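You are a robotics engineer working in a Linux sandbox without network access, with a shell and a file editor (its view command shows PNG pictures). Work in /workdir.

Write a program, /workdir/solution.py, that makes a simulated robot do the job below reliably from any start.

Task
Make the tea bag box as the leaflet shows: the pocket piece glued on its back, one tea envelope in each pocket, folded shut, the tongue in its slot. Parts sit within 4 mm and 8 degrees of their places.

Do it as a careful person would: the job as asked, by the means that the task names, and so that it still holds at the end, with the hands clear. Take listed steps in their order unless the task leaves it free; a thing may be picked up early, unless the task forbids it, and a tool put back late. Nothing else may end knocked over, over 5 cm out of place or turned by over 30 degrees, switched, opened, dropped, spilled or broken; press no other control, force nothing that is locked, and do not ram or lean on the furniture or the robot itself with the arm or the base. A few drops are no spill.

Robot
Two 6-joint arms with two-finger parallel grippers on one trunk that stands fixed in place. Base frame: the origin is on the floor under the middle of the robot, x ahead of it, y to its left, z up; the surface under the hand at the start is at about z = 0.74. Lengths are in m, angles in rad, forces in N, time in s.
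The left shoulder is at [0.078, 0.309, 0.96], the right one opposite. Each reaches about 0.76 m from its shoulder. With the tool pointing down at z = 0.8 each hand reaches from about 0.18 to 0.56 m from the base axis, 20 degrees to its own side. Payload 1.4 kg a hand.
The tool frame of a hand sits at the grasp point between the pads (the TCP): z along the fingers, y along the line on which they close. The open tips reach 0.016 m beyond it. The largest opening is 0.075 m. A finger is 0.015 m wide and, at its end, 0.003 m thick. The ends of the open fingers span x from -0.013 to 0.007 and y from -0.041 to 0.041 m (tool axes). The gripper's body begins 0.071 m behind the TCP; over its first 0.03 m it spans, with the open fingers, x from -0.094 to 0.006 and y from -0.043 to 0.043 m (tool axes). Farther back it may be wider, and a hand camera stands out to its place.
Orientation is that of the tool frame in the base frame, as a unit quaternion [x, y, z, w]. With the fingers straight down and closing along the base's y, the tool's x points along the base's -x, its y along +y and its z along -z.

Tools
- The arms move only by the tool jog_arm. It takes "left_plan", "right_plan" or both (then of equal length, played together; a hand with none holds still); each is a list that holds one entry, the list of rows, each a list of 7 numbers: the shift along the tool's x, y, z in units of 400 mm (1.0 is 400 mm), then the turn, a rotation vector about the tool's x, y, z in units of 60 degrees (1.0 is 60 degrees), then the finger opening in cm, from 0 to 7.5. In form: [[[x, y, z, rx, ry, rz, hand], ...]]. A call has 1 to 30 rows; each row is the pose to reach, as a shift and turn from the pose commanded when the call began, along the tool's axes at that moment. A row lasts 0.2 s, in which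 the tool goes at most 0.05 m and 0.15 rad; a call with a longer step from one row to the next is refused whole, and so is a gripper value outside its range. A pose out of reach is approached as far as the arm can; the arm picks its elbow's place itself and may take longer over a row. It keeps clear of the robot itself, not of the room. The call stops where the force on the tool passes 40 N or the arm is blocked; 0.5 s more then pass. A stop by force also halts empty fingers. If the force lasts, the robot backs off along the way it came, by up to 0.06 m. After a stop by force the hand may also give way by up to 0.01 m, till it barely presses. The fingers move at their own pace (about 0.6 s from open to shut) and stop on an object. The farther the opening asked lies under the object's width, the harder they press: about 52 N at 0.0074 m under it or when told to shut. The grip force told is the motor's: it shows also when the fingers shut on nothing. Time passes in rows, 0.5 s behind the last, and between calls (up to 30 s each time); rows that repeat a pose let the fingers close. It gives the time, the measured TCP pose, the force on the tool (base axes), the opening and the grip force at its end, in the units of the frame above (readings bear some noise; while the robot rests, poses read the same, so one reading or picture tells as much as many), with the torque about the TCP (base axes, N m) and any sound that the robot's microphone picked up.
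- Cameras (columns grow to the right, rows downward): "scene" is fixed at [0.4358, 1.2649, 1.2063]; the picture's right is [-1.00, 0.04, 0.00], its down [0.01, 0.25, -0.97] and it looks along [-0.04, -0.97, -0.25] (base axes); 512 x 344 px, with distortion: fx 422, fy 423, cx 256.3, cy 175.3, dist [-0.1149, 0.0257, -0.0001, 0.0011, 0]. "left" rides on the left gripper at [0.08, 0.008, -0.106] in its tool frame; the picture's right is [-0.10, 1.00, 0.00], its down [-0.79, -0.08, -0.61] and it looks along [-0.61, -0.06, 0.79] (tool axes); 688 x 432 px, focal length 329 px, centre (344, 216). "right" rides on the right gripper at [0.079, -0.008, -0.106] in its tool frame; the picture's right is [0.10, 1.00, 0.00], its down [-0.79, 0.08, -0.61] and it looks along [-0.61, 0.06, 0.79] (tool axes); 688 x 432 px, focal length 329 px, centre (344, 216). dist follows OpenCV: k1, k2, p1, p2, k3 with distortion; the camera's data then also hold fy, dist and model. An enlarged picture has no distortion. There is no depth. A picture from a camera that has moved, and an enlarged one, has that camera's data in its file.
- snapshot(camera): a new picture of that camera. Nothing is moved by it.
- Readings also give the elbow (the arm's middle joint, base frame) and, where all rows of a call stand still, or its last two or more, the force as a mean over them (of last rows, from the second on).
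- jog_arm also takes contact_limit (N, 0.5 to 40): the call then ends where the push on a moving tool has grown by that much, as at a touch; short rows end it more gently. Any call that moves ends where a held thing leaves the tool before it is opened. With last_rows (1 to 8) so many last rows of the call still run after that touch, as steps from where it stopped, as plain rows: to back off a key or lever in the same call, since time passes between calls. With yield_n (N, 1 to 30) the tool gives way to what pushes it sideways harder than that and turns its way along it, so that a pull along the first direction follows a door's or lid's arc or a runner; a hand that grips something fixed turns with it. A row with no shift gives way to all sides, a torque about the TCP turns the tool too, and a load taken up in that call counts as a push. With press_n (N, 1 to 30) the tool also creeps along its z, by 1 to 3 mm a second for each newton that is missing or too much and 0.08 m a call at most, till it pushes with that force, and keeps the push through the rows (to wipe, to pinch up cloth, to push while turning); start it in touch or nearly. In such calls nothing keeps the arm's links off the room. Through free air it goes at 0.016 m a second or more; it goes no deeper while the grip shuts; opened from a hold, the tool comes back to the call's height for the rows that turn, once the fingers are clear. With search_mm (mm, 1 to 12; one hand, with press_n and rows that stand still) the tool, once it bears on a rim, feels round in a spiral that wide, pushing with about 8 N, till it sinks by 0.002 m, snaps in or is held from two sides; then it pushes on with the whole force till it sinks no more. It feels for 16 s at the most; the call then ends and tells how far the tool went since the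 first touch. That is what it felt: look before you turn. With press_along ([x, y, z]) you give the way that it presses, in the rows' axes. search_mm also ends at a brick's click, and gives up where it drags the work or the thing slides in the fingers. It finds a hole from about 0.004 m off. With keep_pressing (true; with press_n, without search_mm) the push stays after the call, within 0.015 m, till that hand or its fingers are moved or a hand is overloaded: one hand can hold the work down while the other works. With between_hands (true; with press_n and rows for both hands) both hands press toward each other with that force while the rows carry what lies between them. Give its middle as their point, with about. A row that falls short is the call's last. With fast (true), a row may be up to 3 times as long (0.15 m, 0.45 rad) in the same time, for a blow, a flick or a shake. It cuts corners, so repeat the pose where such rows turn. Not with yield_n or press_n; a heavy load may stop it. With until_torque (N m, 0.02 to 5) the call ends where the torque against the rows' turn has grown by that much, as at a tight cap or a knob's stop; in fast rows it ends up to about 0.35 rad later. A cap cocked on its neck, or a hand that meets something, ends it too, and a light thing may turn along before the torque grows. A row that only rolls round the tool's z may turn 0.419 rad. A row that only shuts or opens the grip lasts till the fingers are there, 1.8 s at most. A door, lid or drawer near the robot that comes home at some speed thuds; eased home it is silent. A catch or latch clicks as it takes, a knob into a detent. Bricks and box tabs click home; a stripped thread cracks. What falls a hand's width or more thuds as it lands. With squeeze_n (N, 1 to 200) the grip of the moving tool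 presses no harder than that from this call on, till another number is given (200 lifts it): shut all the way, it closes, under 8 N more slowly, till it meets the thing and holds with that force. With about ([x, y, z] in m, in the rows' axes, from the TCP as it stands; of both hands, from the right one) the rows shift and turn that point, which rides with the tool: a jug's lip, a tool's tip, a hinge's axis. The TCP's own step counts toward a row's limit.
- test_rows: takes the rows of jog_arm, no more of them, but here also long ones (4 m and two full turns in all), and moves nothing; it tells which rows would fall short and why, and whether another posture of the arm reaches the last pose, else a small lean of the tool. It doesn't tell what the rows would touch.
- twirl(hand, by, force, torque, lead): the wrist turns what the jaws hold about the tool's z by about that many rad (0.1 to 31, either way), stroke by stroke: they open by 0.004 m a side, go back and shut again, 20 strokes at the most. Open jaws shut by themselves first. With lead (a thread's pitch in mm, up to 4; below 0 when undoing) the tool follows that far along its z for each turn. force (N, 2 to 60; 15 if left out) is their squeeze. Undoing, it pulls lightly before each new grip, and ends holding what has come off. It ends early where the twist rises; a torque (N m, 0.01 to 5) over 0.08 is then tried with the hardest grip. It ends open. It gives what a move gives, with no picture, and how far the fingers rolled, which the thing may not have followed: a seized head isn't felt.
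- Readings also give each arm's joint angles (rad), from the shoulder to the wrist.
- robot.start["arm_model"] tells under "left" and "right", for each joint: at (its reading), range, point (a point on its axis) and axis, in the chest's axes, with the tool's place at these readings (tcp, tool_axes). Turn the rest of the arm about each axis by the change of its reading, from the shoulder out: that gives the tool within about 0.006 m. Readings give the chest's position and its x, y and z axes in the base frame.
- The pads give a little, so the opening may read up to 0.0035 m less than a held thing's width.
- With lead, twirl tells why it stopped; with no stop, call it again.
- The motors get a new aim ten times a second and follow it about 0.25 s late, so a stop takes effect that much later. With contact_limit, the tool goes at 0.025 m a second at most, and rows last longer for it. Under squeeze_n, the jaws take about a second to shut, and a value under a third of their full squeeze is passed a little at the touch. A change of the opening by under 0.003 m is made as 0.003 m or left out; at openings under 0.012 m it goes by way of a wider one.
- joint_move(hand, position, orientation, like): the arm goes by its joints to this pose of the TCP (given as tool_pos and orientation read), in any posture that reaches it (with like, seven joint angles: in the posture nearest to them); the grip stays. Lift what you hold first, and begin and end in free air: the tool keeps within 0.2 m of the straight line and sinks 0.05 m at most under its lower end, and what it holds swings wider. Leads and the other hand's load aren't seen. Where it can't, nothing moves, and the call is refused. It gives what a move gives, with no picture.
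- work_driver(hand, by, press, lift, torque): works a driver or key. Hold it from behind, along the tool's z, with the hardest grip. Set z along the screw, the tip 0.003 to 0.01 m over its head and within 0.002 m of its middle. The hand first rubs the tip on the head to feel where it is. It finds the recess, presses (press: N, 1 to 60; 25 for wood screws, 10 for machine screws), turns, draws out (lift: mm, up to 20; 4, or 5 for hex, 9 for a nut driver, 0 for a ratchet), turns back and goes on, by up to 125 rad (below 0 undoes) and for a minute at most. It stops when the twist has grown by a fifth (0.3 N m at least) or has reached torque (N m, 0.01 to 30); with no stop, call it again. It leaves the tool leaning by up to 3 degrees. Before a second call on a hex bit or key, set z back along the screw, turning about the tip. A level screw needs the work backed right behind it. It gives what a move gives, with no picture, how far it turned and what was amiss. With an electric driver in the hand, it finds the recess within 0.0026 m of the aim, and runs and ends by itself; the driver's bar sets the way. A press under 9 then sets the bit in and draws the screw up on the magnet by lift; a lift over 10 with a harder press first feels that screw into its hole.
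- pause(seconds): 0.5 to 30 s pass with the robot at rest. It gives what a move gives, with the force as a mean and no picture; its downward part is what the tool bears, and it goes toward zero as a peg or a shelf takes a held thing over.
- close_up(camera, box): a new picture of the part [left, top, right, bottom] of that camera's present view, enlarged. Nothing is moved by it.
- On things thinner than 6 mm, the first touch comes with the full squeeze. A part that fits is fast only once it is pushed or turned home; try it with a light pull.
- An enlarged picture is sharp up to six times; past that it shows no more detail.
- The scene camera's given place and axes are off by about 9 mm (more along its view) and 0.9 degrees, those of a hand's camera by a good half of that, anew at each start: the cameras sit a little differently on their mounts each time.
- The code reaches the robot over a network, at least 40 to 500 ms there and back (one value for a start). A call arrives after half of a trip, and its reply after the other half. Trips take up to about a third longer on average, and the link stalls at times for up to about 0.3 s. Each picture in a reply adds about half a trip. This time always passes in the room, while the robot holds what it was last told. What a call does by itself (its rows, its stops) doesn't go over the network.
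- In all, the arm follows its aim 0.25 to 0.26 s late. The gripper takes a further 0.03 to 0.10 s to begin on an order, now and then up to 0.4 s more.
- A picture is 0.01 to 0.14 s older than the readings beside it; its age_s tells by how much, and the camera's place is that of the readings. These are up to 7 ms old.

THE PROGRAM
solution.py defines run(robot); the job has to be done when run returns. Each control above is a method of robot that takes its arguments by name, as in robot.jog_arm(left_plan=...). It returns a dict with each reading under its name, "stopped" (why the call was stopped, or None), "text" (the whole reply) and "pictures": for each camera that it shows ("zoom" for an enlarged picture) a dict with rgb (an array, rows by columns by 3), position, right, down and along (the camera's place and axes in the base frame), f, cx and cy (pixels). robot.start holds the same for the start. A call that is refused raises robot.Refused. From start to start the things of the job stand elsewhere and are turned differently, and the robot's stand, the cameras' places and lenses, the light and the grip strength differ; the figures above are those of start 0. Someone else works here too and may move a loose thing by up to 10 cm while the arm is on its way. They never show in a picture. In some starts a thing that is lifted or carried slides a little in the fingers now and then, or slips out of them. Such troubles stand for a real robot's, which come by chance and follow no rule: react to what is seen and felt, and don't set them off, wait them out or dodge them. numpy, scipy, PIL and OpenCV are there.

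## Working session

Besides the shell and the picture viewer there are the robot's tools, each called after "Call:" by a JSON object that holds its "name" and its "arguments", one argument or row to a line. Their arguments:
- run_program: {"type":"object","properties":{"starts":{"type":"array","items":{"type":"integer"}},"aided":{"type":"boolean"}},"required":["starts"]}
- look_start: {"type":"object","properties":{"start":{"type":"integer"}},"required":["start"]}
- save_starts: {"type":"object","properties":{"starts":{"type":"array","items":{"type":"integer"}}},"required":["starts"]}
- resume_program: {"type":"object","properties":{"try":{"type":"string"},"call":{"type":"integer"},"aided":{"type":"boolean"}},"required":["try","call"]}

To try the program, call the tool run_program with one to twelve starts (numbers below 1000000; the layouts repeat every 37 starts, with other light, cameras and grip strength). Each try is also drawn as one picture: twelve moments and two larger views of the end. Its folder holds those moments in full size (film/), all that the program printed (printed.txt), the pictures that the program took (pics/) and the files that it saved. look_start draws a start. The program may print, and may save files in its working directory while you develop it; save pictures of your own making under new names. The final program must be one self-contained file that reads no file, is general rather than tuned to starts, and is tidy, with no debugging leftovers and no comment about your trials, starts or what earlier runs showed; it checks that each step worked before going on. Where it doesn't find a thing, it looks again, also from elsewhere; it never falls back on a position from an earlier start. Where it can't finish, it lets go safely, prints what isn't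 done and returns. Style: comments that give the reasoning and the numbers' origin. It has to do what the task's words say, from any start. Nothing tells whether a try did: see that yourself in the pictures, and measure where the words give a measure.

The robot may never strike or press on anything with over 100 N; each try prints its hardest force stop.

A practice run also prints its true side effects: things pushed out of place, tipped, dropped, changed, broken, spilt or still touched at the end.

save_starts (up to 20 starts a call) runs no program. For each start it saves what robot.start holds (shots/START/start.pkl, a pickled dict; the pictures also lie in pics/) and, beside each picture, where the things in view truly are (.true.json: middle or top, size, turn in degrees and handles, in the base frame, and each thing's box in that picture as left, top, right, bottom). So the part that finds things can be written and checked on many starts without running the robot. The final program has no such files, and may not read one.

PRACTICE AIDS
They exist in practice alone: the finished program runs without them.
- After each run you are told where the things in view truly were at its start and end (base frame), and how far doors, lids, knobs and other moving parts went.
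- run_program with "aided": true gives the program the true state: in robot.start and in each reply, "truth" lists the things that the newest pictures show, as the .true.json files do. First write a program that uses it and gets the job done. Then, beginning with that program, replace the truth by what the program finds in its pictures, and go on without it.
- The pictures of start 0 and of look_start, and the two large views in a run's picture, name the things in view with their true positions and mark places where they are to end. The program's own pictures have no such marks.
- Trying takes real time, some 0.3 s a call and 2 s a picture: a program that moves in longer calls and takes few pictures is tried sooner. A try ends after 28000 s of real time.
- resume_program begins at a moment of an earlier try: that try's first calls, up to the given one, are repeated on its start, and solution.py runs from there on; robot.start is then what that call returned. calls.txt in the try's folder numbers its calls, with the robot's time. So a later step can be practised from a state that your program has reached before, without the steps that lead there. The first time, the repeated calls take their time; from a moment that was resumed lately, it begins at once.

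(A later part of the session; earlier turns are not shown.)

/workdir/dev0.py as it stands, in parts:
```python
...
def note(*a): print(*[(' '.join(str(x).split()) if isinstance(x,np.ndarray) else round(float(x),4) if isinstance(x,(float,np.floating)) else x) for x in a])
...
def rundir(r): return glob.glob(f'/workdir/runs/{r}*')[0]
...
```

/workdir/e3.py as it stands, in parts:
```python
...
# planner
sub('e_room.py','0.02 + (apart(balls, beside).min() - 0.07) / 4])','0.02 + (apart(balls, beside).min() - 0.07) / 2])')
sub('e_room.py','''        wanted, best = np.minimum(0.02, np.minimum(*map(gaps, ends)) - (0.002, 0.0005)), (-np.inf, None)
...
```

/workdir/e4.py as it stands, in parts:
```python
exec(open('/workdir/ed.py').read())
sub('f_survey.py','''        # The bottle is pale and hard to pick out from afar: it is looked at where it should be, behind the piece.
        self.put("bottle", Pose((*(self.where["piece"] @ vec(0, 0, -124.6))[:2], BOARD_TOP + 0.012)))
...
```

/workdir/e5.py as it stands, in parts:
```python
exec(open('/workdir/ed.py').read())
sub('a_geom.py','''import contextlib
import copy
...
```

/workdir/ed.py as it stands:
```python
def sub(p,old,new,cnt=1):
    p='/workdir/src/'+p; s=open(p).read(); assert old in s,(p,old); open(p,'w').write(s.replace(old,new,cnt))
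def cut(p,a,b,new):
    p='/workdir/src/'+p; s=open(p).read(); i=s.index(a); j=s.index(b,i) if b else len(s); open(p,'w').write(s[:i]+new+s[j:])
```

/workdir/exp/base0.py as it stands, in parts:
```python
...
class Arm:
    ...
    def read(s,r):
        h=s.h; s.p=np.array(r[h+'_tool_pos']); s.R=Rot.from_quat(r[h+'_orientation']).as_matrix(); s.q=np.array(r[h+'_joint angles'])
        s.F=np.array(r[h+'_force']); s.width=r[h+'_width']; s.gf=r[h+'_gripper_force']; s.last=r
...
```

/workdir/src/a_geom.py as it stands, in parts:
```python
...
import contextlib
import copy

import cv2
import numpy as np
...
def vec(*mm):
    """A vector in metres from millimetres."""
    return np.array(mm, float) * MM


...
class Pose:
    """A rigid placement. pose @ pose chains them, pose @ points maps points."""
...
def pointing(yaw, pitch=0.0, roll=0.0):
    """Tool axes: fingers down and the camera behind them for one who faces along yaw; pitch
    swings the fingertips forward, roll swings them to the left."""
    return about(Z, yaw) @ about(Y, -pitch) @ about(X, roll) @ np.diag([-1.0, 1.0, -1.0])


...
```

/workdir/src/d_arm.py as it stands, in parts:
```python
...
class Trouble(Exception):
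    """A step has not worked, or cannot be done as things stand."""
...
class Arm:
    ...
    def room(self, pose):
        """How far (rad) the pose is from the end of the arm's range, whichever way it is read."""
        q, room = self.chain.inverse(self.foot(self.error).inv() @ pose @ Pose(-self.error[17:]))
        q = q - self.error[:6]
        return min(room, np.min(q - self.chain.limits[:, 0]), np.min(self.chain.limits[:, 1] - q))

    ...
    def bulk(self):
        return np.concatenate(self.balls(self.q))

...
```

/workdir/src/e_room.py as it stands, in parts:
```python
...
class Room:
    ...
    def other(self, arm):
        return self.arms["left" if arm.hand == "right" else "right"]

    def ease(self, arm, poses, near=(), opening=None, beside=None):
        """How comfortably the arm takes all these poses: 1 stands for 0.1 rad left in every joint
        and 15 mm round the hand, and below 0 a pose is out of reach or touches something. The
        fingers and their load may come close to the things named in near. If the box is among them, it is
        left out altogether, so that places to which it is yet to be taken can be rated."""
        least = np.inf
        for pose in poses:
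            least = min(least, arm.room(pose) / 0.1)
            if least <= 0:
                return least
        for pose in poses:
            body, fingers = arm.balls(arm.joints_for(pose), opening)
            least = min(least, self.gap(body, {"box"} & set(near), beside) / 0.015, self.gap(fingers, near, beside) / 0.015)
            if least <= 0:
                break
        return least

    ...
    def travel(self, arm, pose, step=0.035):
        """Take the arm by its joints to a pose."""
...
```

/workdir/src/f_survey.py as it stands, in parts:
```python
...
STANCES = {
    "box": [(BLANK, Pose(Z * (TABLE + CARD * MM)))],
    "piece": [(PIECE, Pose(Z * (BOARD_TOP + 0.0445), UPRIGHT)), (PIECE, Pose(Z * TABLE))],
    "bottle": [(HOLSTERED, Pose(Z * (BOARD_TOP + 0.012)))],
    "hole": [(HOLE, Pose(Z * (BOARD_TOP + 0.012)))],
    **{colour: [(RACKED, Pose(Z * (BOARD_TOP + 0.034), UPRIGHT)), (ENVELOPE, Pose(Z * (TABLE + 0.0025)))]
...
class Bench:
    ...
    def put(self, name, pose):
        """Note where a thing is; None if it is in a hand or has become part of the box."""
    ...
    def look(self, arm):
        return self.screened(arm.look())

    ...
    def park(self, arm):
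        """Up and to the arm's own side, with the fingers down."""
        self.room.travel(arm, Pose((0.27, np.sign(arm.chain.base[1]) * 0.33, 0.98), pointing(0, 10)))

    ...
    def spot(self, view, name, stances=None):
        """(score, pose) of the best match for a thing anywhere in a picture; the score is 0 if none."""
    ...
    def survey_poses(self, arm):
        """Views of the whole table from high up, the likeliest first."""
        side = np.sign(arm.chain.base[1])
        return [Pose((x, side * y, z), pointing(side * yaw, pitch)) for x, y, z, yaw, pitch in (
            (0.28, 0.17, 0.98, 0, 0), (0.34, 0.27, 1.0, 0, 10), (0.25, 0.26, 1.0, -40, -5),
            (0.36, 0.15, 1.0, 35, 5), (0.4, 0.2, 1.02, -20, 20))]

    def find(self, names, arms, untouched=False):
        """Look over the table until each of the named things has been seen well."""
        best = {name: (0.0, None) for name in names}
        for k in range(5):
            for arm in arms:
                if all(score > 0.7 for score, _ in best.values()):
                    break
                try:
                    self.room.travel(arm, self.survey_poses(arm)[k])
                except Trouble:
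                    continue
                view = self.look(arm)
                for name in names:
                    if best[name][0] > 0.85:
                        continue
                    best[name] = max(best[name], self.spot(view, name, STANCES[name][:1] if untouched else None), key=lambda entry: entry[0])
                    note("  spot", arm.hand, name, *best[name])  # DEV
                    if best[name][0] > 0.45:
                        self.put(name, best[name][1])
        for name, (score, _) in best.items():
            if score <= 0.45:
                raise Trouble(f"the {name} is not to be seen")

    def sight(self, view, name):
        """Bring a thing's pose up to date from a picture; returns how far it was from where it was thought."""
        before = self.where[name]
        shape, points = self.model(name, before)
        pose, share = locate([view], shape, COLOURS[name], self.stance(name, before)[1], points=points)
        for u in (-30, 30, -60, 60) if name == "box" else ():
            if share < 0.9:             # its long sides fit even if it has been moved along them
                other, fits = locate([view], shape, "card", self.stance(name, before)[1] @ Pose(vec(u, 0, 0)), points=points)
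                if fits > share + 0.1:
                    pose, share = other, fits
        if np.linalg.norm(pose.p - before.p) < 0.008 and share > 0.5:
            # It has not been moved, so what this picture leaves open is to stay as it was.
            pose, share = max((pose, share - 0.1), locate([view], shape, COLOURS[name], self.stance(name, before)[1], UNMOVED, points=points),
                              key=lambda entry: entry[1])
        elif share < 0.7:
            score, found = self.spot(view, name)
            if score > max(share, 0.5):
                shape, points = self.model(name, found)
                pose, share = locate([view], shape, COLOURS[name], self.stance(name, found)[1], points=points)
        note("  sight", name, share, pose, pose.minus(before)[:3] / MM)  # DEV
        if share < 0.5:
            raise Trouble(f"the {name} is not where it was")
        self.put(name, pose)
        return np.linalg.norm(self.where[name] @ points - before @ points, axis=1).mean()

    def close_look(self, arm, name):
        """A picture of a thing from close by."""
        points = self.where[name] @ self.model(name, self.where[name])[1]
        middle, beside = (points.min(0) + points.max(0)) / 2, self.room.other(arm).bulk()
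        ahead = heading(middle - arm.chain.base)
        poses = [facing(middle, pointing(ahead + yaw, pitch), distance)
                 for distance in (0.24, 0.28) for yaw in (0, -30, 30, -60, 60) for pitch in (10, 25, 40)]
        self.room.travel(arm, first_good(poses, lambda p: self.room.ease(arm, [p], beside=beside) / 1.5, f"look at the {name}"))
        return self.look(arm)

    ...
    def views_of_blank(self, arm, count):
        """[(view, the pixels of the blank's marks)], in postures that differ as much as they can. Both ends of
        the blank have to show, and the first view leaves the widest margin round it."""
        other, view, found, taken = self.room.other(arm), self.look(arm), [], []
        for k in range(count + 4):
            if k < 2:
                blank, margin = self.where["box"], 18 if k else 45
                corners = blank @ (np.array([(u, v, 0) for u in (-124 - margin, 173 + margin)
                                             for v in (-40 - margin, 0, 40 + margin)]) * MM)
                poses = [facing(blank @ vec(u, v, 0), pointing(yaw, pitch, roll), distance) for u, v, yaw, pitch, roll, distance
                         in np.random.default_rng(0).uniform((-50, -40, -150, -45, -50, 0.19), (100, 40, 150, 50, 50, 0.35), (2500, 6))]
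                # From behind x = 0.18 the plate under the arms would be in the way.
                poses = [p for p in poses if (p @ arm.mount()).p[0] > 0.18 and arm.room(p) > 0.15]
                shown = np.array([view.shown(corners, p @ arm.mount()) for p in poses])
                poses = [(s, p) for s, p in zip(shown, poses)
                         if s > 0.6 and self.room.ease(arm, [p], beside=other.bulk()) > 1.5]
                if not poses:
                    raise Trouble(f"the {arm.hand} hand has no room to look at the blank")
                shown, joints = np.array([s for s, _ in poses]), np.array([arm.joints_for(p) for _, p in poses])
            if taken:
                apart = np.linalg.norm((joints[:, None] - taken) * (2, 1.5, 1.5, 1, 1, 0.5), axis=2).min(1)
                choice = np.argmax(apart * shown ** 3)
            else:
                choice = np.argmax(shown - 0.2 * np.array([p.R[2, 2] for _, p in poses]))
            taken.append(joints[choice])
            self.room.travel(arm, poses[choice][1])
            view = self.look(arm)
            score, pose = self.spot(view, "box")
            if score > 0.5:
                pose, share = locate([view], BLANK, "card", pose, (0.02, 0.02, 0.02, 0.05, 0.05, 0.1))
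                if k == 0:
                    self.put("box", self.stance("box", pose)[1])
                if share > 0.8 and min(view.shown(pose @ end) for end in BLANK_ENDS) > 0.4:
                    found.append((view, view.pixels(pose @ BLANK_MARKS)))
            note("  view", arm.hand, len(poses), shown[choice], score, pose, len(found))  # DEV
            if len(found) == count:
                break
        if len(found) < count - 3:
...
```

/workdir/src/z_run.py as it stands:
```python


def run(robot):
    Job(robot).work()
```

View /workdir/runs/096_start13/film.png

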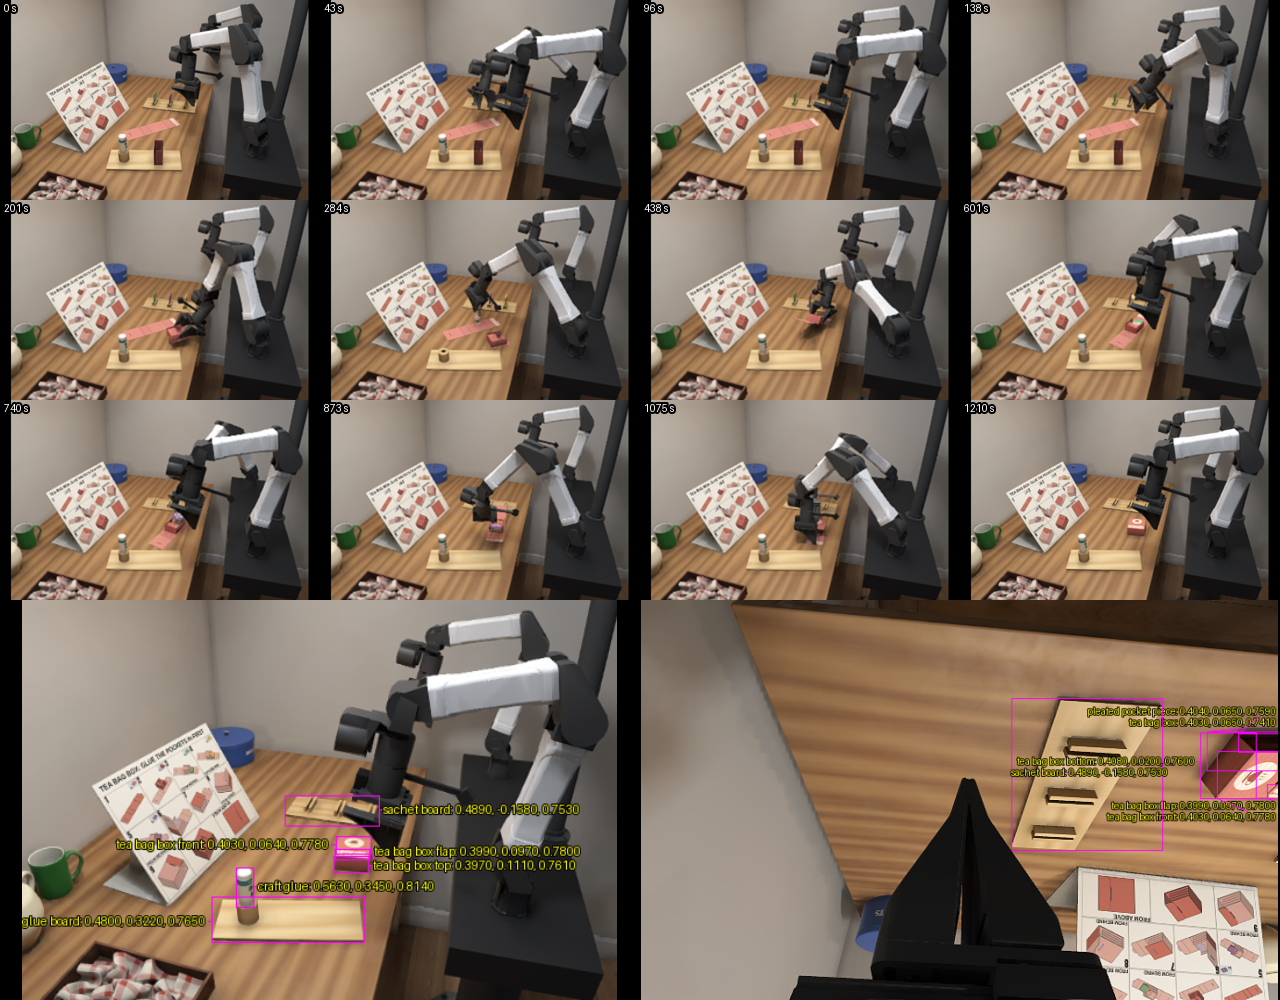

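```bash
cd /workdir && cat > e6.py <<'EOF'
exec(open('/workdir/ed.py').read())
sub('e_room.py','''    def ease(self, arm, poses''','''    def beside(self, arm):
        """The other arm with 35 mm added all round, for poses in which the hands need not be close."""
        return self.other(arm).bulk() + vec(0, 0, 0, 35)

    def ease(self, arm, poses''')
sub('f_survey.py','''self.room.other(arm).bulk()
        ahead''','''self.room.beside(arm)
        ahead''')
sub('f_survey.py','''        other, view, found, taken = self.room.other(arm), self.look(arm), [], []''','''        beside, view, found, taken = self.room.beside(arm), self.look(arm), [], []''')
sub('f_survey.py','beside=other.bulk()) > 1.5]','beside=beside) > 1.5]')
sub('f_survey.py','''            self.room.travel(arm, poses[choice][1])
            view''','''            try:
                self.room.travel(arm, poses[choice][1])
            except Trouble:
                continue
            view''')
sub('f_survey.py','Pose((0.27, np.sign(arm.chain.base[1]) * 0.33, 0.98), pointing(0, 10))','Pose((0.26, np.sign(arm.chain.base[1]) * 0.39, 0.98), pointing(0, 10))')
cut('f_survey.py','    def find(self, names, arms','    def sight(self','''    def find(self, names, arms, untouched=False):
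        """Look over the table until each of the named things has been seen well, and then closely at doubtful matches."""
        best = {name: (0.0, None) for name in names}

        def examine(view):
            for name in [name for name in names if best[name][0] < 0.85]:
                best[name] = max(best[name], self.spot(view, name, STANCES[name][:1] if untouched else None), key=lambda entry: entry[0])
                note("  spot", view.arm.hand, name, *best[name])  # DEV
                if best[name][0] > 0.3:
                    self.put(name, best[name][1])

        for k, arm in itertools.product(range(5), arms):
            if any(score < 0.7 for score, _ in best.values()):
                with contextlib.suppress(Trouble):
                    self.room.travel(arm, self.survey_poses(arm)[k])
                    examine(self.look(arm))
        for name, arm in itertools.product(names, arms):
            if 0.3 < best[name][0] < 0.6:
                with contextlib.suppress(Trouble):
                    examine(self.close_look(arm, name))
        for name, (score, _) in best.items():
            if score <= 0.45:
                raise Trouble(f"the {name} is not to be seen")

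''')
sub('a_geom.py','import copy\n','import copy\nimport itertools\n')
EOF
python3 e6.py; cat > t92.py <<'EOF'
exec(open('/workdir/dev0.py').read())
r=sys.argv[1]; lg=pickle.load(open(rundir(r)+'/log.pkl','rb')); last=None
for v in lg['views']:
    T=v['truth']; T=T['things'] if isinstance(T,dict) else T
    b=[(t['centre'],t['yaw']) for t in T or [] if t['name']==sys.argv[2]]
    if b and b!=last: print(v['n'],b); last=b
EOF
python3 t92.py 096_start13 'sachet board'; grep -E "DONE" runs/096_start13/out.txt | cut -c1-50; grep -E " spot right" runs/096_start10/out.txt | cut -c1-90 | head -14
```

```text
5 [([0.492, -0.165, 0.753], -87.0)]
811 [([0.489, -0.158, 0.753], -89.0)]
#115 t173 DONE find the things box=[501.  66. 741.
#145 t210 DONE lay the pocket piece ready box=[501
#279 t349 DONE spread the glue box=[501.  66. 741.
#379 t454 DONE set the pocket piece on the back bo
#476 t558 DONE put the green envelope in box=[414.
#568 t660 DONE put the yellow envelope in box=[414
#666 t762 DONE put the purple envelope in box=[414
#732 t872 DONE slide the envelopes home box=[403. 
#1089 t1198 DONE fold the box shut box=[403.  65. 
#107 t164   spot right green 0.406 ([ 633.  -129.2  779.1] mm, [-3.1 89.9  3.4] deg)
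#107 t164   spot right yellow 1.0 ([ 446.9 -138.3  778.7] mm, [-2.  91.1  1.4] deg)
#107 t164   spot right purple 0.4263 ([ 540.8 -132.8  779.4] mm, [-2.9 89.9  3.8] deg)
#110 t167   spot right green 0.406 ([ 633.  -129.2  779.1] mm, [-3.1 89.9  3.4] deg)
#110 t167   spot right purple 0.4263 ([ 540.8 -132.8  779.4] mm, [-2.9 89.9  3.8] deg)
#114 t172   spot right green 0.406 ([ 633.  -129.2  779.1] mm, [-3.1 89.9  3.4] deg)
#114 t172   spot right purple 0.5302 ([ 538.8 -133.5  780.2] mm, [-4.  89.8  4.2] deg)
#119 t178   spot right green 0.406 ([ 633.  -129.2  779.1] mm, [-3.1 89.9  3.4] deg)
#119 t178   spot right purple 0.5302 ([ 538.8 -133.5  780.2] mm, [-4.  89.8  4.2] deg)
#123 t183   spot right green 0.4188 ([ 631.1 -124.9  778.7] mm, [-1.5 89.9  1.5] deg)
#123 t183   spot right purple 0.6188 ([ 538.6 -128.3  778.4] mm, [-1.9 89.7  1.8] deg)
#265 t392   spot right green 0.4339 ([ 630.1 -125.9  779.1] mm, [-126.1    3.8  126.2] deg
#265 t392   spot right yellow 1.0 ([ 445.9 -136.5  778.6] mm, [-2.2 91.1  1.9] deg)
#265 t392   spot right purple 0.3984 ([ 540.4 -129.6  778.1] mm, [ 126.3    2.4 -126.3] de
```

```bash
cd /workdir && ls && wc -l src/*.py && cat build.py && cat m1.py
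```

```text
build.py
dev0.py
devkit.py
dry.py
e1.py
e2.py
e3.py
e4.py
e5.py
e6.py
ed.py
exp
kin.py
m1.py
m1b.py
m2.py
m3.py
m30.py
m31.py
m32.py
m33.py
m34.py
m35.py
m36.py
m37.py
m38.py
m39.py
m4.py
m40.py
m41.py
m42.py
m5.py
mont.py
o
pics
runs
s
shots
solution.py
src
src_ctx10_a
src_ctx11_a
src_ctx12_a
src_ctx13_a
src_ctx15_a
src_ctx9_a
start0
t1.py
t10.py
t11.py
t12.py
t13.py
t14.py
t15.py
t16.py
t17.py
t2.py
t20.py
t21.py
t22.py
t23.py
t24.py
t25.py
t26.py
t27.py
t28.py
t29.py
t3.py
t30.py
t31.py
t32.py
t33.py
t34.py
t35.py
t36.py
t4.py
t40.py
t41.py
t42.py
t43.py
t44.py
t45.py
t46.py
t47.py
t48.py
t49.py
t5.py
t50.py
t51.py
t52.py
t53.py
t54.py
t55.py
t56.py
t57.py
t58.py
t59.py
t6.py
t60.py
t61.py
t62.py
t63.py
t64.py
t65.py
t66.py
t67.py
t7.py
t70.py
t71.py
t72.py
t73.py
t74.py
t75.py
t76.py
t77.py
t8.py
t80.py
t81.py
t82.py
t83.py
t84.py
t85.py
t86.py
t87.py
t88.py
t89.py
t9.py
t90.py
t91.py
t92.py
tk
vis0.py
   149 src/a_geom.py
   122 src/b_shapes.py
   289 src/c_eyes.py
   207 src/d_arm.py
   131 src/e_room.py
   338 src/f_survey.py
   217 src/g_handle.py
   330 src/h_glue.py
   110 src/i_box.py
    97 src/j_fill.py
   336 src/k_fold.py
    92 src/l_job.py
     4 src/z_run.py
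  2422 total
# build.py main.py [run tag]: dev build -> solution.py ; build.py final -> the deliverable
import sys,glob,re,base64,zlib,pickle
src=''.join(open(f).read() for f in sorted(glob.glob('/workdir/src/[a-y]_*.py')))
if sys.argv[1]=='final':
    out=''.join(l for l in (src+open('/workdir/src/z_run.py').read()).splitlines(True) if not l.rstrip().endswith('# DEV'))
else:
    c=''
    if len(sys.argv)>2:
        d=glob.glob(f'/workdir/runs/{sys.argv[2]}*')[0]; raw=open(f'{d}/ck_{sys.argv[3]}.pkl','rb').read(); c=base64.b64encode(zlib.compress(raw)).decode(); print('resume',d.split('/')[-1],'call',pickle.loads(raw)['n'])
    out=src+open('/workdir/devkit.py').read()+f'CHECKPOINT={c!r}\n'+open(sys.argv[1]).read()
compile(out,'solution.py','exec'); open('/workdir/solution.py','w').write(out)
def main(job):
    job.work()
```

```bash
cd /workdir && cat src/l_job.py src/z_run.py src/e_room.py
```

```text
# ------------------------------------------------------------------------------------------------
# The job. Each step starts from what is known of the things, so after some trouble the hands back off,
# the things are looked for anew, and the step is simply taken again.
# ------------------------------------------------------------------------------------------------
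class Job(Folder):
    def steps(self):
        """What each step does, the things that it needs, and the step."""
        return [("find the things", [], self.survey),
                ("lay the pocket piece ready", ["box", "piece"], self.lay_piece),
                ("spread the glue", ["box"], self.glue),
                ("set the pocket piece on the back", ["box", "piece"], self.join),
                *((f"put the {name} envelope in", ["box", name], lambda name=name: self.fill(name)) for name in ORDER),
                ("slide the envelopes home", ["box"], self.seat_envelopes),
                ("fold the box shut", ["box"], self.shut)]

    def join(self):
        """The bond is tried by the first lift of the box, so that belongs to this step."""
        if not self.glued:
            self.place_piece()
        self.present_box()

    def back_off(self):
        """Forget what has slipped out, and take both hands up and away from what they were at."""
        for arm in self.arms.values():
            arm.rest()
            for name in [name for name, (hand, _) in self.held.items() if hand == arm.hand]:
                if not arm.gripping:
                    del self.held[name]
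                    arm.load = np.zeros((0, 3))
            if not len(arm.load) and arm.opening > 0:
                arm.fingers(7.5)
            arm.goal, arm.trim = arm.pose, np.zeros(6)
            ways = [arm.goal.shifted(Z * 0.04), arm.goal @ back(0.04)]
            for away in ways if len(arm.load) else ways[::-1]:
                if arm.goal.p[2] < 0.9 and arm.room(away) > 0:
                    arm.go(away, step=0.008)
                    break

    def recover(self, names):
        self.back_off()
        self.angles[:TONGUE] = np.minimum(self.angles[:TONGUE], SPRUNG)
        if "box" in self.held:
            arm, pose = self.arms[self.held["box"][0]], self.arms[self.held["box"][0]].pose @ self.held["box"][1]
            places = sorted(self.places(), key=lambda p: np.linalg.norm(p.minus(pose) * (1, 1, 1, 0, 0, 0.1)))
            pose = first_good(places, lambda p: self.room.ease(arm, [self.tool_for("box", p)], ("table",)), "set the box down")
            self.carry_box(pose)
            self.set_down(pose)
        for arm in (self.left, self.right, self.left):      # either may be in the other's way
            with contextlib.suppress(Trouble):
                self.park(arm)
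        free = [arm for arm in self.arms.values() if not len(arm.load)]
        self.find([name for name in names if name not in self.held and not (name == "piece" and self.glued)], free)
        for arm in free:
            self.park(arm)

    def finish(self):
        """Whatever is still held is lowered until it rests and let go, and both hands are taken clear."""
        def release(name):
            arm = self.arms[self.held[name][0]]
            height = (arm.pose @ arm.load)[:, 2].min() - TABLE
            arm.go(arm.goal.shifted(Z * -height), step=0.005, contact_limit=6)
            self.let_go(name, None)

        for action, *arguments in [(self.back_off,), *((release, name) for name in self.held), (self.park, self.left), (self.park, self.right)]:
            with contextlib.suppress(Trouble, self.robot.Refused, KeyError):
                action(*arguments)

    def work(self, first=0):
        steps = self.steps()
        for k, (what, needs, step) in list(enumerate(steps))[first:]:
            for attempt in range(5):
                try:
                    if attempt:
                        self.recover(needs)
                    step()
                    note("DONE", what, tr("box", "piece", "envelope", "glue")); ck(self, f"s{k + 1}")  # DEV
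                    break
                except (Trouble, self.robot.Refused) as trouble:
                    note("TROUBLE", what, trouble, tr(*HING, "piece", "envelope", "glue"), traceback.format_exc().split("\n")[-6:-2])  # DEV
                    print(f"Trying to {what}: {trouble}.")
                    if k == 8 and attempt: return  # DEV
            else:
                print("Not done: " + "; ".join(what for what, _, _ in steps[k:]) + ".")
                break
        else:
            print("The box is made.")
        self.finish()


DEBUG = False; TOPVIEW = True  # DEV


def run(robot):
    Job(robot).work()


# ------------------------------------------------------------------------------------------------
# The room. The robot does not keep clear of it by itself, so each thing is kept as a block.
# ------------------------------------------------------------------------------------------------
def block(pose, points):
    """The block round some points of a frame: (pose of its middle, half sizes)."""
    low, high = np.min(points, 0), np.max(points, 0)
    return pose @ Pose((low + high) / 2), (high - low) / 2


def first_good(options, ease, what):
    """The first option with an ease of 1, or else the best."""
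    best = (0.15, None)
    for option in options:
        best = max(best, (ease(option), option), key=lambda entry: entry[0])
        if best[0] >= 1:
            break
    note("  ease", what, best[0])  # DEV
    if best[1] is None:
        raise Trouble(f"no room to {what}")
    return best[1]


def apart(balls, others):
    """The distances between two sets of balls (x, y, z, radius)."""
    return np.linalg.norm(balls[:, None, :3] - others[:, :3], axis=2) - others[:, 3] - balls[:, 3:]


class Room:
    def __init__(self, arms):
        self.arms = arms
        # The plate that the arms stand on, as the cameras show it.
        self.blocks = {"plate": block(Pose(), [(-0.3, -0.45, 0.7), (0.16, 0.45, 0.87)])}

    def gap(self, balls, without=(), beside=None):
        """The least distance from these balls to the table, the blocks and another set of balls."""
        gaps = [] if "table" in without else [balls[:, 2] - TABLE - balls[:, 3]]
        for name, (pose, half) in self.blocks.items():
            if name not in without:
                out = np.abs(pose.inv() @ balls[:, :3]) - half
                gaps.append(np.linalg.norm(np.maximum(out, 0), axis=1) + np.minimum(out.max(1), 0) - balls[:, 3])
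        return min(np.min(gaps), np.inf if beside is None else apart(balls, beside).min())

    def other(self, arm):
        return self.arms["left" if arm.hand == "right" else "right"]

    def beside(self, arm):
        """The other arm with 35 mm added all round, for poses in which the hands need not be close."""
        return self.other(arm).bulk() + vec(0, 0, 0, 35)

    def ease(self, arm, poses, near=(), opening=None, beside=None):
        """How comfortably the arm takes all these poses: 1 stands for 0.1 rad left in every joint
        and 15 mm round the hand, and below 0 a pose is out of reach or touches something. The
        fingers and their load may come close to the things named in near. If the box is among them, it is
        left out altogether, so that places to which it is yet to be taken can be rated."""
        least = np.inf
        for pose in poses:
            least = min(least, arm.room(pose) / 0.1)
            if least <= 0:
                return least
        for pose in poses:
            body, fingers = arm.balls(arm.joints_for(pose), opening)
            least = min(least, self.gap(body, {"box"} & set(near), beside) / 0.015, self.gap(fingers, near, beside) / 0.015)
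            if least <= 0:
                break
        return least

    def way(self, arm, pose):
        """Joint readings by which the arm gets to a pose. At either end it rises as far as it must to keep clear of
        the room, and swings outward to keep clear of the other arm: the robot may refuse to bring them within 60 mm."""
        beside, ends = self.other(arm).bulk(), (arm.joints_for(arm.goal), arm.joints_for(pose))
        opening, outward = max(arm.width, arm.opening / 100), np.eye(6)[0] * np.sign(arm.chain.base[1]) * arm.chain.signs[0]

        def gaps(q):
            """20 mm is ample for both."""
            balls = np.concatenate(arm.balls(q, opening))
            return np.array([self.gap(balls), 0.02 + (apart(balls, beside).min() - 0.07) / 2])

        def raised(q, height):
            """Straight up, and as far back toward the arm's base as its reach asks for."""
            at = arm.tool(q)
            for back in (0, 0.03, 0.06, 0.1, 0.15, 0.2):
                above = at.shifted(Z * height + unit((arm.chain.base - at.p) * (1, 1, 0)) * back)
                if arm.room(above) > 0.02:
                    return arm.joints_for(above)
            return np.clip(q - np.array([0, 3, 0, 0, 0, 0]) * height, *arm.chain.limits.T)

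        def exits(q):
            """(cost, stations) for the ways of leaving an end."""
            for height in (0, 0.03, 0.07, 0.12, 0.18):
                stations = [q, raised(q, height)] if height else [q]
                yield height, stations
                yield height + 0.1, stations + [stations[-1] + 0.35 * outward]

        if gaps(ends[1])[1] < min(0.008, gaps(ends[0])[1]):
            raise Trouble(f"the other arm is in the {arm.hand} hand's way")
        wanted, best = np.minimum(0.02, np.minimum(*map(gaps, ends)) - (0.002, 0.001)), (-np.inf, None)
        for _, way in sorted(((a + b, out + home[::-1]) for a, out in exits(ends[0]) for b, home in exits(ends[1])), key=lambda entry: entry[0]):
            spare = np.inf
            for q in (a + (b - a) * s for a, b in zip(way, way[1:]) for s in np.linspace(0, 1, int(np.abs(b - a).max() / 0.06) + 3)):
                # Away from the ends a full 20 mm is asked for, since things may not be quite where they seem.
                away = min(np.linalg.norm(arm.chain.forward(q).p - arm.chain.forward(end).p) for end in ends)
                spare = min(spare, *(gaps(q) - np.minimum(0.02, wanted + (max(0, away - 0.02) / 4, 0))))
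                if spare < best[0] + 0.001:
                    break
            else:
                best = (spare, way)
            if best[0] >= 0:
                break
        if best[0] < -0.012:
            raise Trouble(f"no clear way for the {arm.hand} hand")
        return best[1][1:]

    def give_way(self, arm):
        """Move 30 mm straight away from the other arm, but not downward."""
        own, other = arm.bulk(), self.other(arm).bulk()
        i, j = np.unravel_index(apart(own, other).argmin(), (len(own), len(other)))
        away = arm.goal.shifted(0.03 * unit(np.maximum((own[i] - other[j])[:3], (-1, -1, 0))))
        return self.ease(arm, [away]) > 0 and arm.go(away)

    def travel(self, arm, pose, step=0.035):
        """Take the arm by its joints to a pose."""
        for _ in range(4):
            way, arm.trim = self.way(arm, pose), np.zeros(6)
            if arm.through(way, step):
                arm.goal = pose
                return
            if not (arm.refused and self.give_way(arm)):
                break
        raise Trouble(f"the {arm.hand} hand was stopped on its way")
```

```bash
cd /workdir && python3 build.py m1.py && cat devkit.py && cat s && cat o
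```

```text
# ---------------- DEV HARNESS ----------------
import pickle,base64,zlib,traceback,sys,time
np.set_printoptions(precision=2,suppress=True,linewidth=200)
_out=open('out.txt','w'); _R=[None]
def note(*a):
    r=_R[0]; print('#%d t%.0f'%(r.n,r.t),*[(' '.join(str(x).split()) if isinstance(x,np.ndarray) else round(float(x),4) if isinstance(x,(float,np.floating)) else x) for x in a],file=_out,flush=True)
class Log:
    def __init__(s,robot,n=0):
        s.r=robot; s.start=robot.start; s.Refused=robot.Refused; s.log=[]; s.n=n; s.t=robot.start.get('time',0); s.truth=robot.start.get('truth'); s.pics=0
    def __getattr__(s,name):
        def f(**kw):
            s.n+=1; r=getattr(s.r,name)(**kw); s.t=r.get('time',s.t)
            if r.get('truth'): s.truth=r['truth']
            ex=[l for l in r['text'].split('\n') if not l.startswith(('time','left','right','chest','taken','stops so far')) and 'times; it has' not in l or 'out of reach' in l]
            if ex: note('   !!',ex)
            s.log.append((s.n,name,kw,{k:v for k,v in r.items() if k not in('pictures','text')})); return r
        return f
def things():
    T=_R[0].truth or []; return T['things'] if isinstance(T,dict) else T
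def tr(*names):
    return ' '.join(t['name'].split()[-1]+'='+(str(t['now']) if 'now' in t else '%s/%s/%s'%(np.array(t['centre'])*1000,t.get('yaw'),t.get('tilt'))) for t in things() if any(t['name'].endswith(n) for n in names))
HING=('box','bottom','front','top','flap','tongue')
def enc(o):
    if isinstance(o,Pose): return ('POSE',o.p,o.R)
    if isinstance(o,dict): return {k:enc(v) for k,v in o.items()}
    if isinstance(o,(list,tuple)): return type(o)(enc(v) for v in o)
    return o
def dec(o):
    if isinstance(o,tuple) and len(o)==3 and isinstance(o[0],str) and o[0]=='POSE': return Pose(o[1],o[2])
    if isinstance(o,dict): return {k:dec(v) for k,v in o.items()}
    if isinstance(o,(list,tuple)): return type(o)(dec(v) for v in o)
    return o
def armstate(a): return enc({k:v for k,v in vars(a).items() if k not in('robot','chain')})
def ck(job,tag):
    st=dict(n=_R[0].n,t=_R[0].t,model=job.model_,arms={h:armstate(a) for h,a in job.arms.items()},blocks=enc(job.room.blocks),
            job=enc({k:v for k,v in vars(job).items() if k not in('robot','arms','left','right','room','model_','pictured')}))
    pickle.dump(st,open(f'ck_{tag}.pkl','wb')); note('== checkpoint',tag)
def restore(cls,robot,st):
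    job=cls.__new__(cls); job.robot=robot; job.arms={}; job.model_=st['model']
    for h in('left','right'):
        a=job.arms[h]=Arm.__new__(Arm); a.robot=robot; a.chain=Chain(st['model'],h); vars(a).update(dec(st['arms'][h]))
    job.left,job.right=job.arms['left'],job.arms['right']; job.room=Room(job.arms); job.room.blocks=dec(st['blocks']); vars(job).update(dec(st['job'])); job.pictured={}; return job
_views=[]
_vinit=View.__init__
def _vi(s,arm,picture,whole=None):
    _vinit(s,arm,picture,whole); _views.append(dict(n=_R[0].n,zoom=whole is not None,hand=arm.hand,arm=armstate(arm),pos=list(picture['position']),truth=_R[0].truth))
if 'OFFLINE' not in globals(): View.__init__=_vi
def scene(tag,p,w=70):
    robot=_R[0]; c=JOB[0].model_['scene']; d=np.array(p)-c['position']; z=d@c['along']; W,H=c['size']
    u=c['cx']+c['f']*(d@c['right'])/z; v=c['cy']+c['f']*(d@c['down'])/z; hh=w*H/W
    u=np.clip(u,w,W-w); v=np.clip(v,hh,H-hh)
    robot.close_up(camera='scene',box=[int(u-w),int(v-hh),int(u+w),int(v+hh)]); note(tag,tr(*HING))
JOB=[None]
def run(robot):
    cls=globals().get('Job',Bench)
    if CHECKPOINT:
        st=pickle.loads(zlib.decompress(base64.b64decode(CHECKPOINT))); robot=_R[0]=Log(robot,st['n']); robot.t=st['t']; job=restore(cls,robot,st)
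    else:
        robot=_R[0]=Log(robot); job=cls(robot); c=robot.start['pictures']['scene']
        job.model_={k:robot.start[k] for k in('arm_model','chest position','chest axes')}
        job.model_['scene']={**{k:v for k,v in c.items() if k!='rgb'},'size':c['rgb'].shape[1::-1]}
    JOB[0]=job
    try: main(job)
    except Exception: note('CRASH',traceback.format_exc())
    finally: note('end cpu',time.process_time()); pickle.dump({'model':job.model_,'log':robot.log,'views':_views},open('log.pkl','wb'))
def topview(job,arm=None):
    arm=arm or job.left; box=job.where['box']; c=box@vec(-82,0,0); ahead=heading(c-arm.chain.base)
    poses=[facing(c,pointing(ahead+y,p),d) for d in(.2,.23) for p in(-20,-10,0,10,20) for y in(0,20,-20,40,-40,60,-60,80,-80)]
    poses=sorted(poses,key=lambda p:np.linalg.norm((box.inv()@(p@arm.mount()).p-vec(-100,0,200))*(1,.6,.5)))
    job.room.travel(arm,first_good(poses,lambda p:job.room.ease(arm,[p]),'topview')); view=job.look(arm)
    z=job.enlarge(view, box@(np.array([(u,v,0) for u in(-127,-40) for v in(-42,42)])*MM))
    b,s=locate([view],BOX,'card',box,(.003,.003,.003,.02,.02,.02)); z.hide(b@PIECE.points,None,3); b,s=locate([z],BLANK,'card',b,(.003,.003,.003,.02,.02,.02),(12,8,5,3,2)); o=[]
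    for vs in (range(-35,-25),range(25,35)):
        us=np.arange(-48,-41,.05); px=z.pixels(b@(np.array([[(u,y,1.2) for u in us] for y in vs]).reshape(-1,3)*MM))
        g=gaussian_filter1d(map_coordinates(z.rgb[...,0].astype(float),[px[:,1],px[:,0]],order=1).reshape(len(vs),-1).mean(0),2,order=1); o+=[us[np.argmax(g)]+44.5,g.max()]
    note('PIECE OFFSET',round(s,2),'cam',b.inv()@view.camera.p/MM,'u',(o[0]+o[2])/2,'yaw',np.degrees((o[0]-o[2])/60),np.array(o[1::2]))
def edge(job,down=0):
    arm=job.left; view=job.look(arm); job.gauge_blank(view); b=job.where['box']; P=arm.pose@job.held['piece'][1]; o=[]
    h=1.2+(0 if down else (b.inv()@P@vec(-44.5,0,0))[2]/MM)
    z=job.enlarge(view,b@np.array([vec(-44.5,-39,h),vec(-44.5,39,h)]))
    for vs in (range(-35,-25),range(25,35)):
        us=np.arange(-48,-41,.05); px=z.pixels(b@(np.array([[(u,y,h) for u in us] for y in vs]).reshape(-1,3)*MM))
        g=gaussian_filter1d(map_coordinates(z.rgb[...,0].astype(float),[px[:,1],px[:,0]],order=1).reshape(len(vs),-1).mean(0),2,order=1); o+=[us[np.argmax(g)]+44.5,g.max()]
    return np.array(o[::2])
def strip(job,down=0):
    arm=job.left; view=job.look(arm); job.gauge_blank(view); b=job.where['box']; P=arm.pose@job.held['piece'][1]; o=[]
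    h=35.6+(0 if down else (b.inv()@P@vec(44.5,0,0))[2]/MM)
    z=job.enlarge(view,b@np.array([vec(44.5,-39,h),vec(44.5,39,h),vec(44.5,0,h-36)]))
    for vs in (range(-30,-20),range(20,30)):
        us=np.arange(38,51,.05); px=z.pixels(b@(np.array([[(u,y,h) for u in us] for y in vs]).reshape(-1,3)*MM))
        g=gaussian_filter1d(map_coordinates(z.rgb[...,0].astype(float),[px[:,1],px[:,0]],order=1).reshape(len(vs),-1).mean(0),2,order=1); o+=[us[np.argmin(g)]-44.5]
    return np.array(o)
#!/bin/bash
# summary of all starts of a run
for d in $(ls -d /workdir/runs/${1}*); do echo "== $(basename $d)"; grep -E 'TROUBLE|CRASH|Error|PIECE OFF|  shut [0-9]| bent |heard|end cpu|!!' $d/out.txt | sed 's/box=.*\[\x27  File/ [File/' | cut -c1-${2:-170}; grep DONE $d/out.txt | tail -1 | cut -c1-60; done
#!/bin/bash
# print the log of the newest (or the named) run
d=$(ls -d /workdir/runs/${1}* | tail -1); echo $d; grep -v ' spot \| view \|   left \|   right \|^    \| sight \| unmoved \|  ease ' $d/out.txt | cut -c1-${2:-200}
```

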